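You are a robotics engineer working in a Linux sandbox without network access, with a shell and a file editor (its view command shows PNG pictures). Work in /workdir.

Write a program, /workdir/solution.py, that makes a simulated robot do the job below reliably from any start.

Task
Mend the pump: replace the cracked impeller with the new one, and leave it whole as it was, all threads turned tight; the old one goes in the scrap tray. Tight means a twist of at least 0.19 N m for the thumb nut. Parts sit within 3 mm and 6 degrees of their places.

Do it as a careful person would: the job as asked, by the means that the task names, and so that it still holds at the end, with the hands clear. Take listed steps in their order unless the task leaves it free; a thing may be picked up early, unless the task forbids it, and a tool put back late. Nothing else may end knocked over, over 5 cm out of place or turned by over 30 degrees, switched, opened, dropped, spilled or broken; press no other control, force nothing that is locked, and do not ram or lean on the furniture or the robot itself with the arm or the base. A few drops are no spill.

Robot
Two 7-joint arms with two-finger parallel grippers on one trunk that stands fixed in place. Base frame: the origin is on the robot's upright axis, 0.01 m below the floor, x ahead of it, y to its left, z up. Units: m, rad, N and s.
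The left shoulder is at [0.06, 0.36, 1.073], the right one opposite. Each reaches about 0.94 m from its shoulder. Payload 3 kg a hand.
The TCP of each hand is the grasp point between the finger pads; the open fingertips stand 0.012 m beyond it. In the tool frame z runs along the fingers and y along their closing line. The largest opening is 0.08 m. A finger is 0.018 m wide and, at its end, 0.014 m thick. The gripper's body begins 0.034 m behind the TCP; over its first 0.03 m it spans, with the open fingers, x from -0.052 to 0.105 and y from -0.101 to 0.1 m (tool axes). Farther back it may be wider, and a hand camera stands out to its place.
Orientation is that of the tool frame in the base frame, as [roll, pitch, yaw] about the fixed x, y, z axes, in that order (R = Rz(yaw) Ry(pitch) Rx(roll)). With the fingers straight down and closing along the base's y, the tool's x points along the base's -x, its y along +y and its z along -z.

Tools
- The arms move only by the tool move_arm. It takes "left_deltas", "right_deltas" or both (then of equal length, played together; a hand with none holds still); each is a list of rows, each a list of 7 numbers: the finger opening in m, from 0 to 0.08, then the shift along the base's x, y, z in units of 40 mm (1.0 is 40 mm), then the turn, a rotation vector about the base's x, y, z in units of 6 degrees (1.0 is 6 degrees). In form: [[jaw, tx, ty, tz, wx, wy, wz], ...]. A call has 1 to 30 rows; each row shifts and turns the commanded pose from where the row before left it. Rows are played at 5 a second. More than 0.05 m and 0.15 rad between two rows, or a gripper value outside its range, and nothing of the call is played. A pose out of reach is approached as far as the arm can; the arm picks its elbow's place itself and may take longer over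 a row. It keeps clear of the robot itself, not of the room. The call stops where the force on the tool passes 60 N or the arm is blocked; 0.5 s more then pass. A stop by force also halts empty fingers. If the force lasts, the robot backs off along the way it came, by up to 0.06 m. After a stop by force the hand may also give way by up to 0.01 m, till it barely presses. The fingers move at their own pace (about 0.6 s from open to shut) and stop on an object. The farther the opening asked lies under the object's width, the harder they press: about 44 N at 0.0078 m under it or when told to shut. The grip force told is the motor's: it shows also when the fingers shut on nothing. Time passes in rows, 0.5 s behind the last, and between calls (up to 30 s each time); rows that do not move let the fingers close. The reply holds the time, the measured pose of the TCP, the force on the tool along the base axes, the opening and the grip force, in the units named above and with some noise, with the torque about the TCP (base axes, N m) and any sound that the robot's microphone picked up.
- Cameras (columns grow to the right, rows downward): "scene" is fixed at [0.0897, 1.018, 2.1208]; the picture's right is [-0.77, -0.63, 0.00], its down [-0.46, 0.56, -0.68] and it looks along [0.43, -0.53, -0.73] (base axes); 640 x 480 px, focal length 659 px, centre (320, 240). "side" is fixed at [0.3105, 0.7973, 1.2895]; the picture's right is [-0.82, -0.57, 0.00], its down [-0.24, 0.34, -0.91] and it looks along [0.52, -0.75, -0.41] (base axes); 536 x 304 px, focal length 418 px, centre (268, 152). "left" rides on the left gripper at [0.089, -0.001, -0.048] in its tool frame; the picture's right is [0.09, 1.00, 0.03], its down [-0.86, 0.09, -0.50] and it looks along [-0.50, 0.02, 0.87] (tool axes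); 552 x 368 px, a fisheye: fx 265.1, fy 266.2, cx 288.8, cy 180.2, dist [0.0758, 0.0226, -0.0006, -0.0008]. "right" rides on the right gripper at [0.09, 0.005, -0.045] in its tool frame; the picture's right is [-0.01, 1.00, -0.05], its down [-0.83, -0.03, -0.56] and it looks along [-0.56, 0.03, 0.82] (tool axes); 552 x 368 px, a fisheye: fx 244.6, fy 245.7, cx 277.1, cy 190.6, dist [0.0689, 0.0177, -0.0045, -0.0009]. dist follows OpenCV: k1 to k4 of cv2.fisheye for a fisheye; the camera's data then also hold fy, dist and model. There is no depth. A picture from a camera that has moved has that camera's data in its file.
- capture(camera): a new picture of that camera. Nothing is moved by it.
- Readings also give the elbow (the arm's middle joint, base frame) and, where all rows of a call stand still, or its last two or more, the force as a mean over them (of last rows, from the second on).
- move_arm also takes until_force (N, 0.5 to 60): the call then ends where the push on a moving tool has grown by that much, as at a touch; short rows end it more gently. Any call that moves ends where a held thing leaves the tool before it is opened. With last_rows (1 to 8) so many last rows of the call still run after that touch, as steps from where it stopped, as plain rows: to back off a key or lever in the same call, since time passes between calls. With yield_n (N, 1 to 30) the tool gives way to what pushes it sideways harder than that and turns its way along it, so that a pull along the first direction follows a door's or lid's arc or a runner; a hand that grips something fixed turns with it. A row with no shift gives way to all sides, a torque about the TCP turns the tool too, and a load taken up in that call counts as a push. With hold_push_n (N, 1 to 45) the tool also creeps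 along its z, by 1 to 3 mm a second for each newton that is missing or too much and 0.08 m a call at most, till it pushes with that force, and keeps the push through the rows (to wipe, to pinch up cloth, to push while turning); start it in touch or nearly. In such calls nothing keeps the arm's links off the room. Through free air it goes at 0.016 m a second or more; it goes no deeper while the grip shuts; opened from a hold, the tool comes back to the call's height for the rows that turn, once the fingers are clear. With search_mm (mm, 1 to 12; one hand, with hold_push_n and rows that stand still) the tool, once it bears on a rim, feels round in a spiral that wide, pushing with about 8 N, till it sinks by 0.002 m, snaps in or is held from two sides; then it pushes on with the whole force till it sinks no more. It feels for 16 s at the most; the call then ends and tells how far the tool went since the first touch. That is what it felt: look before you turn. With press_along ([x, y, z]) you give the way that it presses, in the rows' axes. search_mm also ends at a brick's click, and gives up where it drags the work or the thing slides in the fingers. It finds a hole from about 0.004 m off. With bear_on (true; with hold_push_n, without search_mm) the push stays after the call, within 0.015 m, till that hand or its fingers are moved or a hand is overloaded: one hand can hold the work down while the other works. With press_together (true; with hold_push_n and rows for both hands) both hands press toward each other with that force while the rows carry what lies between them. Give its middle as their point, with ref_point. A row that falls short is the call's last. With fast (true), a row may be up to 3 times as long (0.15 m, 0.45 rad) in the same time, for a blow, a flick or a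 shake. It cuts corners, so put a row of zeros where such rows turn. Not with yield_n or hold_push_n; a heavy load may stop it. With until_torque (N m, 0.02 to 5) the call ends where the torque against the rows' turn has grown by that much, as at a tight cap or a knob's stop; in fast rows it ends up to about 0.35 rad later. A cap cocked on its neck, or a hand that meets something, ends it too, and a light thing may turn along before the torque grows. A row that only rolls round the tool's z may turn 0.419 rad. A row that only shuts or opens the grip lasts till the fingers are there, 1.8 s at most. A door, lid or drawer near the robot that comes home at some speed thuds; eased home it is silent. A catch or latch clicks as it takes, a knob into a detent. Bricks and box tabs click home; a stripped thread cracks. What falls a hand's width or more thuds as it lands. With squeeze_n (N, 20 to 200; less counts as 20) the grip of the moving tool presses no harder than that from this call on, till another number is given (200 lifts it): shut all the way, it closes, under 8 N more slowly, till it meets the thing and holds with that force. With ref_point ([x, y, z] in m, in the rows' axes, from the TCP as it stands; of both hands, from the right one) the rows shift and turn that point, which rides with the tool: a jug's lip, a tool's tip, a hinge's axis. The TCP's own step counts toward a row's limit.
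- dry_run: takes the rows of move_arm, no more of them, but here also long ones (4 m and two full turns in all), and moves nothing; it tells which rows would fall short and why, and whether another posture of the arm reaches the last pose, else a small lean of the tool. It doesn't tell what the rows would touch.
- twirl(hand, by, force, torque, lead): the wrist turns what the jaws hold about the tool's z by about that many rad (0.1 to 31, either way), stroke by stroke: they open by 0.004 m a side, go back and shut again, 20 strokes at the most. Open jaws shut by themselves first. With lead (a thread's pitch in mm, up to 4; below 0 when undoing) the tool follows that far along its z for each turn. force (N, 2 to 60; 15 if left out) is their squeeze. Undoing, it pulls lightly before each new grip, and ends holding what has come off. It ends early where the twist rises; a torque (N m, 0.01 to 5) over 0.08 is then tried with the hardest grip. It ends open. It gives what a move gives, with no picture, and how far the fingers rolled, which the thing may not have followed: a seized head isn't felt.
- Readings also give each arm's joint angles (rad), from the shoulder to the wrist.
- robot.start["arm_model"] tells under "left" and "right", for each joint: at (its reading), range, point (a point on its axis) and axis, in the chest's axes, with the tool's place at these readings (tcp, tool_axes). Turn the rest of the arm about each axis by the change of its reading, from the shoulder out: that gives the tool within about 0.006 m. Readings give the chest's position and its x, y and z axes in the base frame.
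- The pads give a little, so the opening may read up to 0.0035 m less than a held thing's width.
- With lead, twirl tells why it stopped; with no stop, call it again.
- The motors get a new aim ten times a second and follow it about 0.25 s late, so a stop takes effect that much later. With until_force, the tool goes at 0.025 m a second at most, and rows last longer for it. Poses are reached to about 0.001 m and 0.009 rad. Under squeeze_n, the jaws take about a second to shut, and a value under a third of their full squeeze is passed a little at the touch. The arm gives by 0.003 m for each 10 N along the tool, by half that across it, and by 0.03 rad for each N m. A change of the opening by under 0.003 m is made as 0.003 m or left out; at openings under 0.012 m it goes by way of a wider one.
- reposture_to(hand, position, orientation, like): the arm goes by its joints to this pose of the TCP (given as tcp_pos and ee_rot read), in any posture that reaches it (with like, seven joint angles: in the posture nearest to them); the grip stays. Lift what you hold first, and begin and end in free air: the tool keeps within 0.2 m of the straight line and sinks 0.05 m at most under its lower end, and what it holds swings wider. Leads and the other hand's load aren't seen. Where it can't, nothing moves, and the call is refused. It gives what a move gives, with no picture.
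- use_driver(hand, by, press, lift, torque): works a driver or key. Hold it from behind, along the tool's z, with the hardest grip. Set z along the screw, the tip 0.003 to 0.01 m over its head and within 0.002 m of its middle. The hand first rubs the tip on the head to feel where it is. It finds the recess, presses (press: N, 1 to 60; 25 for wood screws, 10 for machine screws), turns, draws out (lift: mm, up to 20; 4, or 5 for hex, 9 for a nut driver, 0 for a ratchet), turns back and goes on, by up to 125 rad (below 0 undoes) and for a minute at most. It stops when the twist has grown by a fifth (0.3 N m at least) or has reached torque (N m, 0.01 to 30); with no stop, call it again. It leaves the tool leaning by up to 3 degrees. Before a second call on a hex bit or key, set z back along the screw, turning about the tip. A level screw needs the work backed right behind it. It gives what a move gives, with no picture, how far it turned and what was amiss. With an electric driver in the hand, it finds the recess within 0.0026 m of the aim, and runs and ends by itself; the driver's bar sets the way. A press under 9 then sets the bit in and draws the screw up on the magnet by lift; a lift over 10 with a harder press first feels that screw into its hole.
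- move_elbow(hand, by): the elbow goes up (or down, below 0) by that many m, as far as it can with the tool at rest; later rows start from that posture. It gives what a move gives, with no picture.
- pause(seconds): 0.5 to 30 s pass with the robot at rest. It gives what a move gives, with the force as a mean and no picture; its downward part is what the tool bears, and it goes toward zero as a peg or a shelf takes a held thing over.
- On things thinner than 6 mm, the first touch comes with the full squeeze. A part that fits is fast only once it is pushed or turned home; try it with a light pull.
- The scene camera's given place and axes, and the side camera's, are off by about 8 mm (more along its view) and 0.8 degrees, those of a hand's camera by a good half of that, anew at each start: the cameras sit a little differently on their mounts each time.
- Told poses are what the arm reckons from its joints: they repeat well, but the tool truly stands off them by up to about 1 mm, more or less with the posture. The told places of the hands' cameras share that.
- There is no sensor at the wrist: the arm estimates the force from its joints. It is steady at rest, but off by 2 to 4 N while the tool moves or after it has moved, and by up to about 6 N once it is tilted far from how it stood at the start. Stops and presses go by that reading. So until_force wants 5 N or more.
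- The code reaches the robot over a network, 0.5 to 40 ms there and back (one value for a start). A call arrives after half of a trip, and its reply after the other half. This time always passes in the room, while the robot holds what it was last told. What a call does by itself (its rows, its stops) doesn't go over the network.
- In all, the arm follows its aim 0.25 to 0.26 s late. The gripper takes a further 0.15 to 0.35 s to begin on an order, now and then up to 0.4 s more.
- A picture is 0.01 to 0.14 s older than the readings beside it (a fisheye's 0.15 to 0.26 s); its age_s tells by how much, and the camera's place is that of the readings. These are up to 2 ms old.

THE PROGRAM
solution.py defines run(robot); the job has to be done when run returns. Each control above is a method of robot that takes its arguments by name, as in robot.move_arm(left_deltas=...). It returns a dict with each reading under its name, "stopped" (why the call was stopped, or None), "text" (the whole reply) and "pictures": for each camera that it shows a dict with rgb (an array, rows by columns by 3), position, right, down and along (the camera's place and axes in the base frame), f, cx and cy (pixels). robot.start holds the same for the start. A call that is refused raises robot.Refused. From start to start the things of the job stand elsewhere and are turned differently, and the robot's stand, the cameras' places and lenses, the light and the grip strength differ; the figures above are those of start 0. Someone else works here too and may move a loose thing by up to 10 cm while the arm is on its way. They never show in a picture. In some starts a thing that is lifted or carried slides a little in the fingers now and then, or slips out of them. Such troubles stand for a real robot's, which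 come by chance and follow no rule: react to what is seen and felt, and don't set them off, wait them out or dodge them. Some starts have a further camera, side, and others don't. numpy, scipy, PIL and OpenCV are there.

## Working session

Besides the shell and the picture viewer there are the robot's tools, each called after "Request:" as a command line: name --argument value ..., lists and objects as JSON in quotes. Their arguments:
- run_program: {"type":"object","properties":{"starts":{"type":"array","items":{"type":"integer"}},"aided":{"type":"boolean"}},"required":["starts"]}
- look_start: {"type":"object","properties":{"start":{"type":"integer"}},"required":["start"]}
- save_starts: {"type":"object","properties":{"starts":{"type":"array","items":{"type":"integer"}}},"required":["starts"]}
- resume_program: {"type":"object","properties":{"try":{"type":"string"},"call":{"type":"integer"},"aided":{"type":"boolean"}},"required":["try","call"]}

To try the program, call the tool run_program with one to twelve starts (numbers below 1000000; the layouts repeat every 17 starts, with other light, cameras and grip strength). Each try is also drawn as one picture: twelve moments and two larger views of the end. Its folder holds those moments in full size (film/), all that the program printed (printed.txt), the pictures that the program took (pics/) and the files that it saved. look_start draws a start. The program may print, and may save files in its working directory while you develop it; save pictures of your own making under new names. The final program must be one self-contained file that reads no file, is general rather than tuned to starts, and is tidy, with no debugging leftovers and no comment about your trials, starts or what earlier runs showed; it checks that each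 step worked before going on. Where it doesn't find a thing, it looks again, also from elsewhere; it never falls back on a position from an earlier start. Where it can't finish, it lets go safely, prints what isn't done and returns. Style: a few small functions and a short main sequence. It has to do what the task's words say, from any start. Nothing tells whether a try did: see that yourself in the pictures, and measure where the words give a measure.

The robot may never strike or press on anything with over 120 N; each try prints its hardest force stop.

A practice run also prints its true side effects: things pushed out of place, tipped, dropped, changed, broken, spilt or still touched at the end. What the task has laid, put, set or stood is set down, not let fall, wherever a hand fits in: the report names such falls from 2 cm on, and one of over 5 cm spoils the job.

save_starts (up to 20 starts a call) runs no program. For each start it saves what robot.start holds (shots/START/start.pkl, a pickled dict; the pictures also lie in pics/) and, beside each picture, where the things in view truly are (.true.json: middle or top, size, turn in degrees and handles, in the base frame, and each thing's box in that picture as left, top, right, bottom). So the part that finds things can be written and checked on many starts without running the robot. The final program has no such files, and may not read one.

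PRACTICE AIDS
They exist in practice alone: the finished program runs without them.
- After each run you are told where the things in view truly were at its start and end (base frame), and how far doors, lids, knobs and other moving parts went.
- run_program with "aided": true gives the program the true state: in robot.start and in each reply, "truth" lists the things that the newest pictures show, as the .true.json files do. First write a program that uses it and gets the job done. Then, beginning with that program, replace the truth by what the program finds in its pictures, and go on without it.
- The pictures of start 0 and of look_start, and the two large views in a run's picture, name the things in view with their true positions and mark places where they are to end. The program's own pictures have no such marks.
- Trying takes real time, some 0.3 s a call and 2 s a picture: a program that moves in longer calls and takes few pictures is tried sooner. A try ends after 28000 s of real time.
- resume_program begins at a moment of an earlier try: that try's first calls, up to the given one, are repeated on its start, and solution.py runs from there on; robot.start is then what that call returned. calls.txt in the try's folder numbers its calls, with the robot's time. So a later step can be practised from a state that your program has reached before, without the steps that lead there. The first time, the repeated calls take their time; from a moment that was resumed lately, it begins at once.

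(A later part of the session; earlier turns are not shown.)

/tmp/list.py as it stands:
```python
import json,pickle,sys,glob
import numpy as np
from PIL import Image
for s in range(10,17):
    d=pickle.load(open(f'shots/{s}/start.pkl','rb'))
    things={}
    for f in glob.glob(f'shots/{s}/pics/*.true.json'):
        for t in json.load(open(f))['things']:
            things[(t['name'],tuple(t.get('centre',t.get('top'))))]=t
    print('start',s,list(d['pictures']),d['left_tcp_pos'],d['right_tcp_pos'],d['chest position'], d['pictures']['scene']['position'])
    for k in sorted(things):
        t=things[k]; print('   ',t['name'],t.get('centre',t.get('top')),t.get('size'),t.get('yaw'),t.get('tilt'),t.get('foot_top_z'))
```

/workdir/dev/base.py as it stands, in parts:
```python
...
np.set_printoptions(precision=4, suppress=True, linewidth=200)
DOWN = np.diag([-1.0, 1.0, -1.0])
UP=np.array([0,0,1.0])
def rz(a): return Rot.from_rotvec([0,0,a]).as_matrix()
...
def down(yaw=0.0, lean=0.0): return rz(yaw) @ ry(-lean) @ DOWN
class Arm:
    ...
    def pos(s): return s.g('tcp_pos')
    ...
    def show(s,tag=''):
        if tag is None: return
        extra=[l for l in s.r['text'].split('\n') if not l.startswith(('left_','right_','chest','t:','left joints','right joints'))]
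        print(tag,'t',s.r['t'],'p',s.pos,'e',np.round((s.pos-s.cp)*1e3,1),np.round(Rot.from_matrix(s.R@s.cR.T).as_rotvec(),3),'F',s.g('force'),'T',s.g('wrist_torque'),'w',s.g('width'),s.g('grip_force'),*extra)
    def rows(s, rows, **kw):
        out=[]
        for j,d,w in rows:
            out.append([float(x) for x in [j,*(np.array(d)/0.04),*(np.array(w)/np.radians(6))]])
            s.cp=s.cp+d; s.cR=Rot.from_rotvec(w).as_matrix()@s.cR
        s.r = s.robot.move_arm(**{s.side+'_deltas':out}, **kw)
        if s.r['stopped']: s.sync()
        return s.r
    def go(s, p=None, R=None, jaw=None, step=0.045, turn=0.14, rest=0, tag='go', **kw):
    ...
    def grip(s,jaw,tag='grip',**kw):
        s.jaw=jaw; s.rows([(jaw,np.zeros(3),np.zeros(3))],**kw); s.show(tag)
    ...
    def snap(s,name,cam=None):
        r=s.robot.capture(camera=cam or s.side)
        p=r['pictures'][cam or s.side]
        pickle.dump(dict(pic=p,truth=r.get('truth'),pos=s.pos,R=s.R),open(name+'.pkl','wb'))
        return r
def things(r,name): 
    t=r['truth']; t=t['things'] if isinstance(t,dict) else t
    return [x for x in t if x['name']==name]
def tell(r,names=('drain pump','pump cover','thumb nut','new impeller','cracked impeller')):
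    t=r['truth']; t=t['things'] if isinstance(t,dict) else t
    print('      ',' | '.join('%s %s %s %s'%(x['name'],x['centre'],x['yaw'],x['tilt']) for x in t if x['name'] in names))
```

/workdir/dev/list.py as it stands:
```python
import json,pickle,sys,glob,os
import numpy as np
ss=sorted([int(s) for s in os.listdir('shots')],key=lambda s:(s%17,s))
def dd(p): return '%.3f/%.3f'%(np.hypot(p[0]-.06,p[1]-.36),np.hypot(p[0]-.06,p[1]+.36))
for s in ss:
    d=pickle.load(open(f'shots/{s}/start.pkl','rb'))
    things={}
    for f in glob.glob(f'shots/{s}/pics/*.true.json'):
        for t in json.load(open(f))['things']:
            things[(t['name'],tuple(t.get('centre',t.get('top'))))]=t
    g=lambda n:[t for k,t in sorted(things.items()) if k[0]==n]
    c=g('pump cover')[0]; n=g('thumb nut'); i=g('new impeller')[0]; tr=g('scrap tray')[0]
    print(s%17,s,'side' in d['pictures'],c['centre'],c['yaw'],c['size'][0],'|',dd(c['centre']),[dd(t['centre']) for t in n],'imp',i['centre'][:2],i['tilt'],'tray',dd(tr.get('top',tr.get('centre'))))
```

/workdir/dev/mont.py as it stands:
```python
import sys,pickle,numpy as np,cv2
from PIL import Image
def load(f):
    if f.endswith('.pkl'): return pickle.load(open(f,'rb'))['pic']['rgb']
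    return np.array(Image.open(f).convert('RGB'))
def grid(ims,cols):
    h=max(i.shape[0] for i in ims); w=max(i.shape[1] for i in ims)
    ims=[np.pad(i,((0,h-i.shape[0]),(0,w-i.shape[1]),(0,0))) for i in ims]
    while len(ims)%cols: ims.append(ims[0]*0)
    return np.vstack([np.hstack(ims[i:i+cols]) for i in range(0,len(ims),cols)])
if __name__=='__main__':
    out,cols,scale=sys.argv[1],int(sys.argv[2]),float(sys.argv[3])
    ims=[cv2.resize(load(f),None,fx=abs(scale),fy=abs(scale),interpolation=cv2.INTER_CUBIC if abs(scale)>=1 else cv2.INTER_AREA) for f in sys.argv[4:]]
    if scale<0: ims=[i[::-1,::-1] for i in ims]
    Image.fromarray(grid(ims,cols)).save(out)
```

Request:
run_program --starts '[0,6,11,13]' --aided true

```text
start 0: the program ran to its end; ended at 80 s after 52 calls; force stops 0; side effects: none; picture: runs/005_start0/film.png
truly, at the start (base frame, m): drain pump middle [0.82, 0.305, 0.81], turned -104.0 degrees; new impeller middle [0.767, 0.035, 0.779], turned -75.0 degrees; pump cover middle [0.815, 0.306, 0.859], turned -104.0 degrees; thumb nut middle [0.828, 0.357, 0.854], turned -104.0 degrees; thumb nut middle [0.802, 0.256, 0.854], turned -104.0 degrees; scrap tray top [0.869, -0.025, 0.765], turned 166.0 degrees
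truly, at the end (base frame, m): drain pump middle [0.82, 0.305, 0.81], turned -104.0 degrees; new impeller middle [0.767, 0.035, 0.779], turned -75.0 degrees; pump cover middle [0.815, 0.306, 0.859], turned -104.0 degrees; thumb nut middle [0.828, 0.357, 0.854], turned -104.0 degrees; thumb nut middle [0.802, 0.256, 0.854], turned -104.0 degrees; scrap tray top [0.869, -0.025, 0.765], turned 166.0 degrees; blue work board middle [0.8, 0.18, 0.756], turned -85.0 degrees; orange t-shirt middle [0.87, 0.679, 0.787], its own corners (two of the hem, then the upper outer ends) [[0.881, 0.601, 0.756], [0.867, 0.672, 0.756], [0.964, 0.736, 0.756], [0.797, 0.619, 0.756]], the middle of its top edge [0.886, 0.765, 0.76], 20% lying open; drain pump leaflet middle [1.086, 0.19, 0.884], turned -88.0 degrees; wash basin middle [0.879, 0.677, 0.78], turned 5.0 degrees
1] T [-0.27  0.25  0.09] w 0.0354 0.1
pause t 61.4 p [0.7014 0.2981 1.0043] e [-0.2 -0.3 -4.2] [0.004 0.    0.004] F [1.5 2.4 0. ] T [-0.26  0.25  0.09] w 0.0354 0.0
pause t 62.9 p [0.7013 0.2981 1.0043] e [-0.3 -0.3 -4.2] [0.004 0.    0.004] F [1.3 2.4 0. ] T [-0.26  0.23  0.1 ] w 0.0354 0.0
go t 66.1 p [0.7206 0.2496 0.99  ] e [ 0.6 -0.4  0. ] [ 0.002 -0.002 -0.002] F [0.2 0.3 2.4] T [-0.34  0.05  0.01] w 0.0354 0.1
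   corr [ 0.1  0.3 -0.1] [0.9 0.3 1.8]
   corr [ 0.4 -0.1 -0.2] [1.  0.2 1.3]
   corr [ 0.4  0.  -0.2] [1.  0.3 1.4]
   corr [-0.7  0.3  0.9] [2.1 1.1 2. ]
go t 70.2 p [0.7999 0.1991 0.9992] e [-0.1 -0.9 -0.8] [ 0.002 -0.002 -0.004] F [-0.8  0.1  1.2] T [-0.14 -0.02  0.13] w 0.0354 0.1
   corr [0.  0.5 0.2] [-1.2 -0.5  0.9]
   corr [0.  0.5 0.2] [-1.2 -0.3  0.9]
   corr [-0.4 -1.   0.3] [-0.2  0.4  1.5]
   corr [0.3 0.8 0.1] [-0.5  0.1  0. ]
go t 74.8 p [0.5995 0.1    0.9994] e [-0.5  0.  -0.6] [-0.001 -0.002  0.007] F [0.1 1.9 2.4] T [-0.4  -0.1   0.14] w 0.0354 0.0
   corr [0.4 0.  0.4] [-0.2 -0.3  1.4]
   corr [ 0.  -0.5 -0.1] [0.4 0.1 1.7]
   corr [ 0.  -0.4 -0.1] [0.4 0.2 1.7]
   corr [-0.5  0.5 -0.3] [0.5 0.4 2. ]
go t 79.6 p [0.7503 0.3593 1.    ] e [ 0.3 -0.7  0. ] [-0.004  0.002  0.006] F [ 0.6 -0.2  2.1] T [-0.21  0.    0.22] w 0.0354 0.0
0.1 {'stopped': None, 'text': 'every row is in reach', 'every row is in reach': '', 'pictures': {}}
0.11 {'stopped': None, 'text': 'every row is in reach', 'every row is in reach': '', 'pictures': {}}
0.12 {'stopped': None, 'text': 'left hand would fall short: row 1 (row 1: the arm is stretched; short by 0.004 m and 0.0 rad; no clear posture reaches the last pose from here; it does with the tool turned by [0.367, -0.367, 0.0] rad about the base axes)', 'left hand would fall short': 'row 1 (row 1: the arm is stretched; short by 0.004 m and 0.0 rad; no clear posture reaches the last pose from here; it does with the tool turned by [0.367, -0.367, 0.0] rad about the base axes)', 'pictures': {}}
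0.14 {'stopped': None, 'text': 'left hand would fall short: row 1 (row 1: the arm is stretched; short by 0.03 m and 0.0 rad; no clear posture reaches the last pose from here; it does with the tool turned by [0.0, -0.524, 0.0] rad about the base axes)', 'left hand would fall short': 'row 1 (row 1: the arm is stretched; short by 0.03 m and 0.0 rad; no clear posture reaches the last pose from here; it does with the tool turned by [0.0, -0.524, 0.0] rad about the base axes)', 'pictures': {}}
wall 1799146345.1215258

start 6: the program ran to its end; ended at 79 s after 52 calls; force stops 0; side effects: none; picture: runs/005_start6/film.png
truly, at the start (base frame, m): drain pump middle [0.778, 0.219, 0.802], turned -114.0 degrees; new impeller middle [0.773, 0.007, 0.77], turned -2.0 degrees; pump cover middle [0.772, 0.221, 0.851], turned -114.0 degrees; thumb nut middle [0.795, 0.271, 0.846], turned -114.0 degrees; thumb nut middle [0.75, 0.171, 0.846], turned -114.0 degrees; scrap tray top [0.884, 0.029, 0.756], turned 85.0 degrees
truly, at the end (base frame, m): drain pump middle [0.778, 0.219, 0.802], turned -114.0 degrees; new impeller middle [0.773, 0.007, 0.77], turned -2.0 degrees; pump cover middle [0.772, 0.221, 0.851], turned -114.0 degrees; thumb nut middle [0.795, 0.271, 0.846], turned -114.0 degrees; thumb nut middle [0.75, 0.171, 0.846], turned -114.0 degrees; scrap tray top [0.884, 0.029, 0.756], turned 85.0 degrees; blue work board middle [0.801, 0.204, 0.747], turned -86.0 degrees; drain pump leaflet middle [1.078, 0.233, 0.875], turned -84.0 degrees; orange t-shirt middle [0.901, 0.67, 0.779], its own corners (two of the hem, then the upper outer ends) [[0.908, 0.591, 0.748], [0.898, 0.663, 0.748], [0.998, 0.723, 0.748], [0.826, 0.612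, 0.748]], the middle of its top edge [0.921, 0.755, 0.752], 20% lying open; wash basin middle [0.91, 0.667, 0.773], turned 2.0 degrees; scrap tray middle [0.884, 0.029, 0.765], turned 85.0 degrees
0
pause t 61.3 p [0.7017 0.2983 1.0044] e [ 0.1 -0.1 -4.1] [ 0.    -0.001 -0.001] F [ 0.8  2.9 -0.6] T [-0.34  0.17  0.08] w 0.0351 0.0
pause t 62.8 p [0.7017 0.2983 1.0044] e [ 0.1 -0.1 -4.1] [ 0.    -0.001 -0.001] F [ 0.8  2.9 -0.6] T [-0.37  0.19  0.07] w 0.0351 0.0
go t 65.9 p [0.7202 0.2504 0.9896] e [ 0.2  0.4 -0.4] [-0.002  0.    -0.001] F [-1.5  3.7  1.4] T [-0.39 -0.01  0.12] w 0.0351 0.1
   corr [-0.6 -0.2 -0.2] [-1.2  3.3  1.4]
   corr [ 0.1 -0.1  0.7] [-0.5  1.3  1.1]
   corr [ 0.2 -0.1 -0.5] [-0.1  1.6  1.7]
   corr [ 0.3 -0.4  0.5] [-0.3  1.3  0.9]
go t 70.0 p [0.8    0.2007 0.9997] e [ 0.   0.7 -0.3] [-0.002  0.002 -0.002] F [-1.7  2.9  0.3] T [-0.47 -0.06  0.02] w 0.0351 0.0
   corr [-0.2  0.5 -0.3] [-2.   2.8  0.4]
   corr [-0.2 -1.   0.1] [-1.3  3.   1.2]
   corr [0.2 0.9 0.6] [-0.3  1.7  2.6]
   corr [ 0.  -1.  -0.3] [-0.6  1.7  2.6]
go t 74.6 p [0.5994 0.1003 1.0002] e [-0.6  0.3  0.2] [ 0.006 -0.    -0.   ] F [ 0.7  1.4 -0.4] T [-0.35 -0.04 -0.03] w 0.0351 0.1
   corr [-0.1  0.2  0.3] [ 0.7  1.6 -0.6]
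   corr [ 0.6 -0.7  0.3] [ 0.3  2.1 -0.3]
   corr [-0.1  0.2 -1.1] [0.9 2.7 0.5]
   corr [-0.1  0.2  0.2] [0.9 2.4 0.1]
go t 79.3 p [0.7505 0.3601 1.0004] e [0.5 0.1 0.4] [0.002 0.004 0.001] F [-0.8  2.   1.4] T [-0.36  0.02  0.22] w 0.0351 0.1
0.1 {'stopped': None, 'text': 'every row is in reach', 'every row is in reach': '', 'pictures': {}}
0.11 {'stopped': None, 'text': 'every row is in reach', 'every row is in reach': '', 'pictures': {}}
0.12 {'stopped': None, 'text': 'left hand would fall short: row 1 (row 1: the arm is stretched; short by 0.004 m and 0.0 rad; no clear posture reaches the last pose from here; it does with the tool turned by [0.367, -0.367, 0.0] rad about the base axes)', 'left hand would fall short': 'row 1 (row 1: the arm is stretched; short by 0.004 m and 0.0 rad; no clear posture reaches the last pose from here; it does with the tool turned by [0.367, -0.367, 0.0] rad about the base axes)', 'pictures': {}}
0.14 {'stopped': None, 'text': 'left hand would fall short: row 1 (row 1: the arm is stretched; short by 0.03 m and 0.0 rad; no clear posture reaches the last pose from here; it does with the tool turned by [0.0, -0.524, 0.0] rad about the base axes)', 'left hand would fall short': 'row 1 (row 1: the arm is stretched; short by 0.03 m and 0.0 rad; no clear posture reaches the last pose from here; it does with the tool turned by [0.0, -0.524, 0.0] rad about the base axes)', 'pictures': {}}
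wall 1799146335.2725766

start 11: the program ran to its end; ended at 81 s after 52 calls; force stops 1, the hardest at 60 N; side effects: none; picture: runs/005_start11/film.png
truly, at the start (base frame, m): drain pump middle [0.735, 0.276, 0.78], turned -98.0 degrees; new impeller middle [0.736, 0.052, 0.749], turned -40.0 degrees; pump cover middle [0.73, 0.277, 0.829], turned -98.0 degrees; thumb nut middle [0.737, 0.327, 0.824], turned -98.0 degrees; thumb nut middle [0.723, 0.227, 0.824], turned -98.0 degrees; scrap tray top [0.87, -0.043, 0.735], turned -141.0 degrees; scrap tray middle [0.87, -0.043, 0.744], turned -141.0 degrees; blue work board middle [0.792, 0.157, 0.726], turned -84.0 degrees
truly, at the end (base frame, m): drain pump middle [0.735, 0.276, 0.78], turned -98.0 degrees; new impeller middle [0.736, 0.052, 0.749], turned -40.0 degrees; pump cover middle [0.73, 0.277, 0.829], turned -98.0 degrees; thumb nut middle [0.737, 0.327, 0.824], turned -98.0 degrees; thumb nut middle [0.723, 0.227, 0.824], turned -98.0 degrees; scrap tray top [0.87, -0.043, 0.735], turned -141.0 degrees; blue work board middle [0.792, 0.157, 0.726], turned -84.0 degrees; scrap tray middle [0.87, -0.043, 0.744], turned -141.0 degrees; orange t-shirt middle [0.884, 0.682, 0.757], its own corners (two of the hem, then the upper outer ends) [[0.893, 0.603, 0.727], [0.881, 0.675, 0.727], [0.981, 0.735, 0.727], [0.81, 0.624, 0.727]], the middle of its top edge [0.904, 0.767, 0.731], 20% lying open; drain pump leaflet middle [1.076, 0.136, 0.854], turned -83.0 degrees; wash basin middle [0.894, 0.679, 0.751], turned 3.0 degrees
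6] T [ 0.17  0.31 -0.01] w 0.0345 0.0
pause t 60.1 p [0.7009 0.2979 1.0038] e [-0.7 -0.5 -4.7] [0.002 0.002 0.002] F [ 1.1 -0.2 -0.5] T [ 0.16  0.32 -0.01] w 0.0345 0.1
pause t 61.6 p [0.7009 0.2979 1.0038] e [-0.7 -0.5 -4.7] [0.002 0.002 0.002] F [ 1.2 -0.1 -0.6] T [ 0.15  0.32 -0.01] w 0.0345 0.0
pause t 63.1 p [0.7009 0.2979 1.0038] e [-0.7 -0.5 -4.7] [0.002 0.002 0.002] F [ 1.1 -0.2 -0.6] T [ 0.17  0.31 -0.01] w 0.0345 0.0
go t 66.2 p [0.7206 0.2501 0.9892] e [ 0.6  0.1 -0.8] [ 0.004 -0.    -0.004] F [-0.9  0.7 -0.8] T [-0.1  -0.08  0.12] w 0.0345 0.0
   corr [0.5 0.1 0.3] [-1.4  0.6 -1.4]
   corr [-0.8 -0.3  0.6] [-0.6 -0.5 -0.6]
   corr [-0.3  0.5 -0.8] [-0.9 -0.9 -0.1]
   corr [0.6 0.2 0.3] [-0.8 -1.5 -0.4]
go t 70.4 p [0.7998 0.1994 0.9993] e [-0.2 -0.6 -0.7] [0.002 0.002 0.004] F [-0.3 -1.  -0.4] T [0.29 0.05 0.13] w 0.0345 0.1
   corr [-0.2 -0.3 -0.2] [ 0.3 -1.2 -0.6]
   corr [0.3 0.9 1. ] [ 0.  -1.9 -1.8]
   corr [-0.5 -0.3 -0.1] [ 1.4 -1.1 -0.5]
   corr [ 0.7 -0.5  0.3] [ 1.  -1.6 -0.5]
go t 76.0 p [0.6117 0.1058 0.9996] e [0. 0. 0.] [0. 0. 0.] F [-1.2 -0.3  0.1] T [ 0.23  0.04 -0.02] w 0.0345 0.1 stops so far: 1, the hardest at 60 N stopped in row 6 (right hand): the force on the tool passed its limit at 60 N (the readings are from after the stop) (hand on the other arm); the commanded pose is now the measured one
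   corr [ 3.9  4.8 -0.5] [12.5  5.6 -1.2]
   corr [ 1.9  1.9 -0.6] [14.8  9.2 -2.7]
   corr [-0.1  0.9 -0.1] [16.7 10.9 -2.6]
   corr [ 0.5 -0.1 -0.4] [16.3 11.7 -2.1]
go t 81.3 p [0.7508 0.3611 0.9997] e [ 0.8  1.1 -0.3] [-0.004 -0.003  0.006] F [-0.1 -1.9 -1.4] T [0.28 0.04 0.14] w 0.0345 0.1 stops so far: 1, the hardest at 60 N
0.1 {'stopped': None, 'text': 'every row is in reach', 'every row is in reach': '', 'pictures': {}}
0.11 {'stopped': None, 'text': 'every row is in reach', 'every row is in reach': '', 'pictures': {}}
0.12 {'stopped': None, 'text': 'every row is in reach', 'every row is in reach': '', 'pictures': {}}
0.14 {'stopped': None, 'text': 'left hand would fall short: row 1 (row 1: the arm is stretched; short by 0.03 m and 0.0 rad; no clear posture reaches the last pose from here; it does with the tool turned by [0.0, -0.524, 0.0] rad about the base axes)', 'left hand would fall short': 'row 1 (row 1: the arm is stretched; short by 0.03 m and 0.0 rad; no clear posture reaches the last pose from here; it does with the tool turned by [0.0, -0.524, 0.0] rad about the base axes)', 'pictures': {}}
wall 1799146336.588298

start 13: the program ran to its end; ended at 80 s after 52 calls; force stops 0; side effects: none; picture: runs/005_start13/film.png
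truly, at the start (base frame, m): drain pump middle [0.809, 0.178, 0.785], turned -100.0 degrees; new impeller middle [0.678, -0.023, 0.753], turned 137.0 degrees; pump cover middle [0.803, 0.179, 0.835], turned -100.0 degrees; thumb nut middle [0.813, 0.233, 0.83], turned -100.0 degrees; thumb nut middle [0.794, 0.125, 0.83], turned -100.0 degrees; cracked impeller middle [0.803, 0.179, 0.813], turned -100.0 degrees; scrap tray top [0.838, -0.126, 0.739], turned -128.0 degrees
truly, at the end (base frame, m): drain pump middle [0.809, 0.178, 0.785], turned -100.0 degrees; new impeller middle [0.678, -0.023, 0.753], turned 137.0 degrees; pump cover middle [0.803, 0.179, 0.835], turned -100.0 degrees; thumb nut middle [0.813, 0.233, 0.83], turned -100.0 degrees; thumb nut middle [0.794, 0.125, 0.83], turned -100.0 degrees; scrap tray top [0.838, -0.126, 0.739], turned -128.0 degrees; orange t-shirt middle [0.995, 0.533, 0.761], its own corners (two of the hem, then the upper outer ends) [[0.988, 0.454, 0.731], [0.99, 0.527, 0.731], [1.099, 0.568, 0.731], [0.911, 0.489, 0.731]], the middle of its top edge [1.029, 0.613, 0.735], 21% lying open; wash basin middle [1.003, 0.529, 0.756], turned -8.0 degrees; blue work board middle [0.817, 0.067, 0.73], turned -99.0 degrees
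 -.2 t 58.0 p [0.7022 0.2981 1.0045] e [ 0.6 -0.5 -4. ] [ 0.002 -0.001 -0.005] F [-0.4  0.3  0.5] T [ 0.11  0.04 -0.09] w 0.0353 0.0
y -.2 t 58.8 p [0.7022 0.2982 1.0044] e [ 0.6 -0.2 -4.1] [ 0.002  0.002 -0.005] F [-0.4  0.3  0.4] T [ 0.11  0.03 -0.09] w 0.0353 0.0
pause t 60.3 p [0.7022 0.2982 1.0044] e [ 0.6 -0.2 -4.1] [ 0.002  0.002 -0.005] F [-0.3  0.2  0.4] T [ 0.12  0.04 -0.09] w 0.0353 0.0
pause t 61.8 p [0.7022 0.2982 1.0044] e [ 0.6 -0.2 -4.1] [ 0.002  0.002 -0.005] F [-0.3  0.2  0.4] T [ 0.12  0.03 -0.08] w 0.0353 0.1
pause t 63.3 p [0.7022 0.2982 1.0044] e [ 0.6 -0.2 -4.1] [ 0.002  0.002 -0.005] F [-0.4  0.3  0.4] T [ 0.11  0.02 -0.09] w 0.0353 0.0
go t 66.4 p [0.72   0.2506 0.9899] e [ 0.   0.6 -0.1] [0.004 0.001 0.007] F [-2.   0.6  1.3] T [ 0.01 -0.27  0.16] w 0.0353 0.0
   corr [ 0.1 -0.6  0. ] [-2.   0.1  1.7]
   corr [ 0.   0.3 -0.1] [-1.8 -0.5  1.5]
   corr [ 0.   0.1 -0.1] [-1.7 -0.5  1.6]
   corr [ 0.   0.2 -0.1] [-1.8 -0.5  1.6]
go t 70.9 p [0.8    0.2004 1.0002] e [-0.   0.4  0.2] [ 0.001 -0.003 -0.002] F [ 0.  -2.7  0.8] T [ 0.31  0.06 -0.03] w 0.0353 0.1
   corr [-0.3 -1.1  0.2] [ 0.5 -2.1  0.5]
   corr [0.8 0.3 0.2] [-0.2 -1.8  0.7]
   corr [-0.5  0.5 -0.5] [-0.8 -2.6  0.9]
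   corr [-0.4 -0.4  0.9] [-0.7 -2.7  0.4]
go t 75.5 p [0.6    0.0997 0.9993] e [-0.  -0.3 -0.7] [-0.004 -0.002  0.001] F [ 1.5 -1.7  1. ] T [ 0.1   0.22 -0.12] w 0.0353 0.0
   corr [0.4 0.3 0.1] [ 2.  -1.2  0.3]
   corr [0.5 0.3 0.2] [ 2.  -1.2  0.2]
   corr [-0.9 -0.1 -0.7] [ 1.9 -1.7  1.7]
   corr [0.2 0.2 0.4] [ 2.  -1.   1.3]
go t 80.3 p [0.7508 0.36   1.    ] e [ 0.8 -0.  -0. ] [-0.006  0.    -0.002] F [-2.  -1.8  1. ] T [0.28 0.06 0.06] w 0.0353 0.0
0.1 {'stopped': None, 'text': 'every row is in reach', 'every row is in reach': '', 'pictures': {}}
0.11 {'stopped': None, 'text': 'every row is in reach', 'every row is in reach': '', 'pictures': {}}
0.12 {'stopped': None, 'text': 'every row is in reach', 'every row is in reach': '', 'pictures': {}}
0.14 {'stopped': None, 'text': 'left hand would fall short: row 1 (row 1: the arm is stretched; short by 0.029 m and 0.0 rad; no clear posture reaches the last pose from here; it does with the tool turned by [0.0, -0.524, 0.0] rad about the base axes)', 'left hand would fall short': 'row 1 (row 1: the arm is stretched; short by 0.029 m and 0.0 rad; no clear posture reaches the last pose from here; it does with the tool turned by [0.0, -0.524, 0.0] rad about the base axes)', 'pictures': {}}
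wall 1799146336.9902182
```

```bash
cd /workdir; ls runs; grep wall runs/*/printed.txt; ls -l --time-style=full-iso runs/*/printed.txt; cut -c1-420 runs/*_start0/printed.txt | head -80
```

```text
003_start1
004_start1
005_start0
005_start11
005_start13
005_start6
runs/005_start0/printed.txt:wall 1799146294.5279145
runs/005_start0/printed.txt:wall 1799146345.1215258
runs/005_start11/printed.txt:wall 1799146286.9803932
runs/005_start11/printed.txt:wall 1799146336.588298
runs/005_start13/printed.txt:wall 1799146287.7194552
runs/005_start13/printed.txt:wall 1799146336.9902182
runs/005_start6/printed.txt:wall 1799146286.6360657
runs/005_start6/printed.txt:wall 1799146335.2725766
-rw-r--r-- 1 agent agent 10443 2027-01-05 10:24:31.967660366 +0000 runs/003_start1/printed.txt
-rw-r--r-- 1 agent agent 31133 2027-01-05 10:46:18.300184160 +0000 runs/004_start1/printed.txt
-rw-r--r-- 1 agent agent  6893 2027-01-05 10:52:25.119859873 +0000 runs/005_start0/printed.txt
-rw-r--r-- 1 agent agent  6753 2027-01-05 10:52:16.586380307 +0000 runs/005_start11/printed.txt
-rw-r--r-- 1 agent agent  6605 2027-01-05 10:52:16.988352766 +0000 runs/005_start13/printed.txt
-rw-r--r-- 1 agent agent  7007 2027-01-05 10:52:15.271030347 +0000 runs/005_start6/printed.txt
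wall 1799146294.5279145
go t 3.5 p [0.6994 0.2995 1.    ] e [-0.6 -0.5  0. ] [ 0.002 -0.004  0.002] F [0.8 0.7 1.7] T [-0.2   0.26  0.03] w 0.0354 0.1
dict_keys(['stopped', 'text', 't', 'left_tcp_pos', 'left_ee_rot', 'left_force', 'left_mean force', 'left_wrist_torque', 'left_width', 'left_grip_force', 'left_joint angles', 'left_elbow', 'right_tcp_pos', 'right_ee_rot', 'right_force', 'right_mean force', 'right_wrist_torque', 'right_width', 'right_grip_force', 'right_joint angles', 'right_elbow', "left joints allow a turn about the tool's z of", 'chest position', 'c
tiny+roll t 8.9 p [0.6999 0.2992 1.0001] e [-0.1 -0.8 -0.6] [0.001 0.001 0.001] F [ 1.3 -1.   0.7] T [0.04 0.07 0.14] w 0.0354 0.1
tiny+roll t 14.2 p [0.6998 0.2993 0.9998] e [-0.2 -0.7 -1.6] [ 0.     0.002 -0.003] F [1.3 0.6 0.5] T [-0.13  0.29  0.08] w 0.0354 0.1
tiny+roll t 19.5 p [0.6997 0.2992 1.0001] e [-0.3 -0.8 -2.1] [-0.002 -0.001 -0.001] F [ 0.9 -0.3  1.7] T [-0.26  0.08 -0.02] w 0.0354 0.2
tiny t 24.8 p [0.6998 0.299  1.0001] e [-0.2 -1.  -2.8] [-0.002 -0.001  0.002] F [ 0.9 -0.3  1.6] T [-0.26  0.11 -0.03] w 0.0354 0.0
tiny t 30.1 p [0.6998 0.2991 1.0001] e [-0.2 -0.9 -3.5] [-0.002 -0.001  0.002] F [ 0.9 -0.3  1.5] T [-0.26  0.11 -0.03] w 0.0354 0.0
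tiny t 35.4 p [0.6998 0.2991 1.0001] e [-0.2 -0.9 -4.2] [-0.002 -0.001  0.002] F [ 0.8 -0.3  1.5] T [-0.26  0.1  -0.01] w 0.0354 0.1
shift+fastroll t 37.4 p [0.6998 0.2992 1.0009] e [-0.2 -0.8 -4.1] [ 0.004  0.002 -0.008] F [-0.6  0.7  0.7] T [-0.26 -0.07 -0.03] w 0.0354 0.0
shift+fastroll t 39.3 p [0.7    0.3002 1.001 ] e [ 0.   0.2 -4.7] [ 0.002  0.004 -0.001] F [0.9 0.7 1.4] T [-0.22  0.01  0.16] w 0.0354 0.0
shift+fastroll t 41.2 p [0.7002 0.3    1.0026] e [ 0.2 -0.  -3.8] [-0.     0.002 -0.001] F [ 0.2 -0.8  1.1] T [-0.15 -0.07  0.04] w 0.0354 0.1
shift+fast t 43.1 p [0.7001 0.2996 1.0032] e [ 0.1 -0.4 -3.9] [-0.    -0.005 -0.008] F [0.9 0.6 1.2] T [-0.28 -0.01  0.05] w 0.0354 0.1
shift+fast t 45.0 p [0.6995 0.2994 1.003 ] e [-0.5 -0.6 -4.8] [-0.004 -0.    -0.008] F [ 0.3 -0.2  1.3] T [-0.27 -0.04  0.01] w 0.0354 0.0
shift+fast t 46.9 p [0.7003 0.2993 1.0038] e [ 0.3 -0.7 -4.7] [ 0.003  0.002 -0.007] F [1.5 0.8 0.6] T [-0.25  0.18  0.22] w 0.0354 0.1
x .2 t 47.6 p [0.7003 0.2994 1.0038] e [ 0.1 -0.6 -4.7] [0.004 0.    0.004] F [ 1.8 -0.3  1.6] T [-0.13  0.31  0.05] w 0.0354 0.1
x .2 t 48.4 p [0.7003 0.2994 1.0038] e [-0.1 -0.6 -4.7] [0.004 0.    0.004] F [ 1.8 -0.4  1.6] T [-0.09  0.34  0.05] w 0.0354 0.1
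x .2 t 49.1 p [0.7003 0.2994 1.0038] e [-0.3 -0.6 -4.7] [0.004 0.    0.004] F [ 1.8 -0.4  1.6] T [-0.12  0.32  0.05] w 0.0354 0.0
x .2 t 49.8 p [0.7003 0.2994 1.0038] e [-0.5 -0.6 -4.7] [0.004 0.    0.004] F [ 1.8 -0.4  1.6] T [-0.11  0.3   0.07] w 0.0354 0.1
x .2 t 50.5 p [0.7008 0.2997 1.0039] e [-0.2 -0.3 -4.6] [0.004 0.002 0.004] F [ 0.2 -0.2  1.6] T [-0.13  0.14  0.19] w 0.0354 0.0
x .2 t 51.2 p [0.7007 0.2995 1.004 ] e [-0.5 -0.5 -4.5] [0.004 0.    0.004] F [0.2 0.  1.5] T [-0.14  0.16  0.18] w 0.0354 0.0
x .2 t 52.0 p [0.7008 0.2996 1.004 ] e [-0.6 -0.4 -4.5] [0.004 0.    0.004] F [ 0.2 -0.1  1.5] T [-0.13  0.15  0.17] w 0.0354 0.1
x .2 t 52.7 p [0.7016 0.2993 1.0042] e [ 0.  -0.7 -4.3] [0.004 0.    0.004] F [0.3 2.1 0.4] T [-0.41  0.18  0.15] w 0.0354 0.1
y -.2 t 53.4 p [0.7016 0.2993 1.0041] e [ 0.  -0.5 -4.4] [0.004 0.    0.004] F [0.3 2.2 0.5] T [-0.41  0.16  0.13] w 0.0354 0.1
y -.2 t 54.1 p [0.7016 0.2994 1.0042] e [ 0.  -0.2 -4.3] [0.004 0.    0.004] F [0.4 2.1 0.5] T [-0.41  0.18  0.13] w 0.0354 0.1
y -.2 t 54.8 p [0.7016 0.2994 1.0041] e [ 0.  -0.  -4.4] [0.004 0.    0.004] F [0.3 2.2 0.5] T [-0.41  0.16  0.15] w 0.0354 0.1
y -.2 t 55.5 p [0.7016 0.2993 1.0041] e [ 0.   0.1 -4.4] [0.004 0.    0.004] F [0.3 2.2 0.5] T [-0.4   0.18  0.14] w 0.0354 0.0
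y -.2 t 56.2 p [0.7013 0.2981 1.0043] e [-0.3 -0.9 -4.2] [0.004 0.    0.004] F [1.5 2.5 0. ] T [-0.27  0.26  0.1 ] w 0.0354 0.1
y -.2 t 57.0 p [0.7013 0.2981 1.0043] e [-0.3 -0.7 -4.2] [0.004 0.    0.004] F [1.4 2.4 0. ] T [-0.28  0.25  0.09] w 0.0354 0.0
y -.2 t 57.7 p [0.7014 0.2981 1.0043] e [-0.2 -0.5 -4.2] [0.004 0.    0.004] F [1.4 2.5 0. ] T [-0.27  0.25  0.09] w 0.0354 0.1
y -.2 t 58.4 p [0.7014 0.2981 1.0043] e [-0.2 -0.3 -4.2] [0.004 0.    0.004] F [1.4 2.4 0. ] T [-0.25  0.24  0.11] w 0.0354 0.0
pause t 59.9 p [0.7013 0.2981 1.0043] e [-0.3 -0.3 -4.2] [0.004 0.    0.004] F [1.4 2.4 0.1] T [-0.27  0.25  0.09] w 0.0354 0.1
pause t 61.4 p [0.7014 0.2981 1.0043] e [-0.2 -0.3 -4.2] [0.004 0.    0.004] F [1.5 2.4 0. ] T [-0.26  0.25  0.09] w 0.0354 0.0
pause t 62.9 p [0.7013 0.2981 1.0043] e [-0.3 -0.3 -4.2] [0.004 0.    0.004] F [1.3 2.4 0. ] T [-0.26  0.23  0.1 ] w 0.0354 0.0
go t 66.1 p [0.7206 0.2496 0.99  ] e [ 0.6 -0.4  0. ] [ 0.002 -0.002 -0.002] F [0.2 0.3 2.4] T [-0.34  0.05  0.01] w 0.0354 0.1
   corr [ 0.1  0.3 -0.1] [0.9 0.3 1.8]
   corr [ 0.4 -0.1 -0.2] [1.  0.2 1.3]
   corr [ 0.4  0.  -0.2] [1.  0.3 1.4]
   corr [-0.7  0.3  0.9] [2.1 1.1 2. ]
go t 70.2 p [0.7999 0.1991 0.9992] e [-0.1 -0.9 -0.8] [ 0.002 -0.002 -0.004] F [-0.8  0.1  1.2] T [-0.14 -0.02  0.13] w 0.0354 0.1
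   corr [0.  0.5 0.2] [-1.2 -0.5  0.9]
   corr [0.  0.5 0.2] [-1.2 -0.3  0.9]
   corr [-0.4 -1.   0.3] [-0.2  0.4  1.5]
   corr [0.3 0.8 0.1] [-0.5  0.1  0. ]
go t 74.8 p [0.5995 0.1    0.9994] e [-0.5  0.  -0.6] [-0.001 -0.002  0.007] F [0.1 1.9 2.4] T [-0.4  -0.1   0.14] w 0.0354 0.0
   corr [0.4 0.  0.4] [-0.2 -0.3  1.4]
   corr [ 0.  -0.5 -0.1] [0.4 0.1 1.7]
   corr [ 0.  -0.4 -0.1] [0.4 0.2 1.7]
   corr [-0.5  0.5 -0.3] [0.5 0.4 2. ]
go t 79.6 p [0.7503 0.3593 1.    ] e [ 0.3 -0.7  0. ] [-0.004  0.002  0.006] F [ 0.6 -0.2  2.1] T [-0.21  0.    0.22] w 0.0354 0.0
0.1 {'stopped': None, 'text': 'every row is in reach', 'every row is in reach': '', 'pictures': {}}
0.11 {'stopped': None, 'text': 'every row is in reach', 'every row is in reach': '', 'pictures': {}}
0.12 {'stopped': None, 'text': 'left hand would fall short: row 1 (row 1: the arm is stretched; short by 0.004 m and 0.0 rad; no clear posture reaches the last pose from here; it does with the tool turned by [0.367, -0.367, 0.0] rad about the base axes)', 'left hand would fall short': 'row 1 (row 1: the arm is stretched; short by 0.004 m and 0.0 rad; no clear posture reaches the last pose from here; it does with the 
0.14 {'stopped': None, 'text': 'left hand would fall short: row 1 (row 1: the arm is stretched; short by 0.03 m and 0.0 rad; no clear posture reaches the last pose from here; it does with the tool turned by [0.0, -0.524, 0.0] rad about the base axes)', 'left hand would fall short': 'row 1 (row 1: the arm is stretched; short by 0.03 m and 0.0 rad; no clear posture reaches the last pose from here; it does with the tool
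wall 1799146345.1215258
```

```bash
cd /workdir
python3 - <<'EOF'
s=open('/workdir/dev/base.py').read()
s=s.replace("DOWN = np","LOG=open('log.txt','w',buffering=1)\n_p=print\ndef print(*a): _p(*a,file=LOG)\nDOWN = np",1)
s=s.replace("""            out.append([float(x) for x in [j,*(np.array(d)/0.04),*(np.array(w)/np.radians(6))]])
""","""            q=np.round(s.cp+d,4)-np.round(s.cp,4)
            out.append([float(x) for x in [j,*(q/0.04),*(np.array(w)/np.radians(6))]])
""")
open('/workdir/dev/base.py','w').write(s)
EOF
cat dev/base.py - > solution.py <<'EOF'
Z=np.zeros(3)
def run(robot):
    a=Arm(robot,'left'); b=Arm(robot,'right')
    b.go([0.45,-0.45,1.1])
    c=np.array(things(robot.start,'pump cover')[0]['centre'])
    top=things(robot.start,'pump cover')[0]['foot_top_z'][1]
    under=things(robot.start,'pump cover')[0]['foot_top_z'][0]
    nuts=[np.array(t['centre']) for t in things(robot.start,'thumb nut')]
    yaw=np.radians(things(robot.start,'pump cover')[0]['yaw']+90)
    board=things(robot.start,'drain pump')[0]['foot_top_z'][0]
    op=things(robot.start,'thumb nut')[0]['size'][0]+0.007
    mid=yaw-np.pi/2; h=0.41*2
    for i,n in enumerate(nuts):
        a.go(n+[0,0,0.07],down(mid-h),jaw=op,rest=2)
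        p=n+[0,0,0.008]
        a.go(p,step=0.015,rest=2)
        turn=[(0,Z,Z)]+[(0,UP*0.41/6283,UP*0.41)]*4
        back=[(op,Z,Z)]+[(op,Z,-UP*0.41)]*4
        a.rows(turn,squeeze_n=30); a.show('first')
        for k in range(12):
            a.rows((back+turn)*3); a.show('strokes %d'%(k*3+4))
            z=a.pos[2]; p=a.cp
            a.go(p+[0,0,0.003],tag='  pull')
            if a.pos[2]-z>0.0018: break
            a.go(p,tag=None)
        a.go(p+[0,0,0.02],step=0.005,until_force=8,tag='lift')
        tell(a.snap('lift%d'%i))
        a.go(p+[0,0,0.06])
        spot=np.array([c[0]-0.14,c[1]+0.05*i,board+0.016])
        a.go([*spot[:2],a.cp[2]],down(0))
        a.go(spot+[0,0,0.01]); a.snap('held%d'%i)
        a.go(spot-[0,0,0.015],step=0.002,until_force=6,tag='set')
        a.grip(0.04); a.go(a.cp+[0,0,0.06]); tell(a.snap('set%d'%i)); a.go([*spot[:2],top+0.05])
    a.go([*c[:2],top+0.04],down(mid),jaw=0.06,rest=1)
    a.go([*c[:2],top-0.008],step=0.015,rest=1); a.grip(0)
    a.go(a.cp+[0,0,0.03],step=0.005,until_force=15,tag='cover up'); tell(a.snap('coverup'))
    a.go(a.cp+[0,0,0.03],down(yaw)); tell(a.snap('coverup2'))
    spot=np.array([c[0]-0.10,c[1]+0.17,board+0.03])
    a.go([*spot[:2],a.cp[2]],down(0)); a.go(spot+[0,0,0.01]); a.go(spot-[0,0,0.015],step=0.002,until_force=6,tag='set cover')
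    a.grip(0.06); a.go(a.cp+[0,0,0.07]); tell(a.snap('coverset')); a.go([*spot[:2],top+0.05])
    a.go([*c[:2],top+0.06],down(yaw),jaw=0.08,rest=1); tell(a.snap('open1'))
    a.go(np.array([*c[:2],top+0.02])+rz(yaw)@[0.05,0,0],down(yaw),rest=1); tell(a.snap('open2'))
    a.go([*c[:2],top+0.02],down(yaw),jaw=0.035,rest=1); tell(a.snap('open3'))
    a.go([*c[:2],under+0.014],step=0.005,until_force=8,tag='at hub'); a.grip(0,squeeze_n=200); tell(a.snap('hub'))
    for k in range(8): a.go(a.cp+[0,0,0.003],tag='  pull imp')
    a.go(a.cp+[0,0,0.03],step=0.005,until_force=30); tell(a.snap('impup'))
    a.go(np.array([*c[:2],top+0.03])+rz(yaw)@[0.07,0,0],down(yaw),rest=1); tell(a.snap('empty1'))
    a.go(np.array([*c[:2],top+0.03])+rz(yaw)@[0.04,0,0],down(yaw),rest=1); tell(a.snap('empty2'))
    a.go(np.array([*c[:2],top+0.03])+rz(mid)@[0.05,0,0],down(mid),rest=1); tell(a.snap('empty3'))
    a.go(a.cp+[0,0,0.1])
    Rl=Rot.from_rotvec([-1.2,0,0]).as_matrix()@down(-np.pi/2)
    a.go([0.55,0.10,1.05],Rl,rest=1)
    b.go([0.55,-0.06,1.05],Rot.from_rotvec([1.0,0,0]).as_matrix()@down(np.pi/2),rest=1); b.snap('under')
    b.go([0.55,0.02,1.06],Rot.from_rotvec([1.3,0,0]).as_matrix()@down(np.pi/2),rest=1,until_force=15); b.snap('under2')
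EOF
```

```text
(no output)
```

Request:
run_program --starts '[1,11]' --aided true

```text
start 1: the program ran to its end; ended at 111 s after 78 calls; force stops 1, the hardest at 60 N; side effects: dp nut0 was turned back after it was tightened; picture: runs/006_start1/film.png
truly, at the start (base frame, m): drain pump middle [0.704, 0.273, 0.847], turned -51.0 degrees; new impeller middle [0.649, 0.066, 0.816], turned 11.0 degrees; pump cover middle [0.7, 0.269, 0.896], turned -51.0 degrees; thumb nut middle [0.667, 0.31, 0.891], turned -51.0 degrees; thumb nut middle [0.732, 0.228, 0.891], turned -51.0 degrees; scrap tray top [0.748, 0.051, 0.802], turned -86.0 degrees; scrap tray middle [0.748, 0.051, 0.811], turned -86.0 degrees; blue work board middle [0.676, 0.241, 0.794], turned -80.0 degrees
truly, at the end (base frame, m): drain pump middle [0.602, 0.444, 0.847], turned -22.0 degrees; new impeller middle [0.649, 0.066, 0.816], turned 11.0 degrees; pump cover middle [0.601, 0.44, 0.896], turned -22.0 degrees; thumb nut middle [0.552, 0.459, 0.892], turned -5.0 degrees; thumb nut middle [0.648, 0.419, 0.892], turned -5.0 degrees; scrap tray top [0.748, 0.051, 0.802], turned -86.0 degrees; blue work board middle [0.676, 0.241, 0.794], turned -80.0 degrees; scrap tray middle [0.748, 0.051, 0.811], turned -86.0 degrees

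start 11: the program ran to its end; ended at 119 s after 78 calls; force stops 0; side effects: dp nut0 was turned back after it was tightened; picture: runs/006_start11/film.png
truly, at the start (base frame, m): drain pump middle [0.735, 0.276, 0.78], turned -98.0 degrees; new impeller middle [0.736, 0.052, 0.749], turned -40.0 degrees; pump cover middle [0.73, 0.277, 0.829], turned -98.0 degrees; thumb nut middle [0.737, 0.327, 0.824], turned -98.0 degrees; thumb nut middle [0.723, 0.227, 0.824], turned -98.0 degrees; scrap tray top [0.87, -0.043, 0.735], turned -141.0 degrees; scrap tray middle [0.87, -0.043, 0.744], turned -141.0 degrees; blue work board middle [0.792, 0.157, 0.726], turned -84.0 degrees
truly, at the end (base frame, m): drain pump middle [0.736, 0.28, 0.78], turned -65.0 degrees; new impeller middle [0.736, 0.052, 0.749], turned -40.0 degrees; pump cover middle [0.731, 0.277, 0.829], turned -64.0 degrees; thumb nut middle [0.71, 0.323, 0.825], turned -86.0 degrees; thumb nut middle [0.752, 0.232, 0.825], turned -74.0 degrees; cracked impeller middle [0.731, 0.277, 0.808], turned -65.0 degrees; scrap tray top [0.87, -0.043, 0.735], turned -141.0 degrees; blue work board middle [0.792, 0.157, 0.726], turned -84.0 degrees
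```

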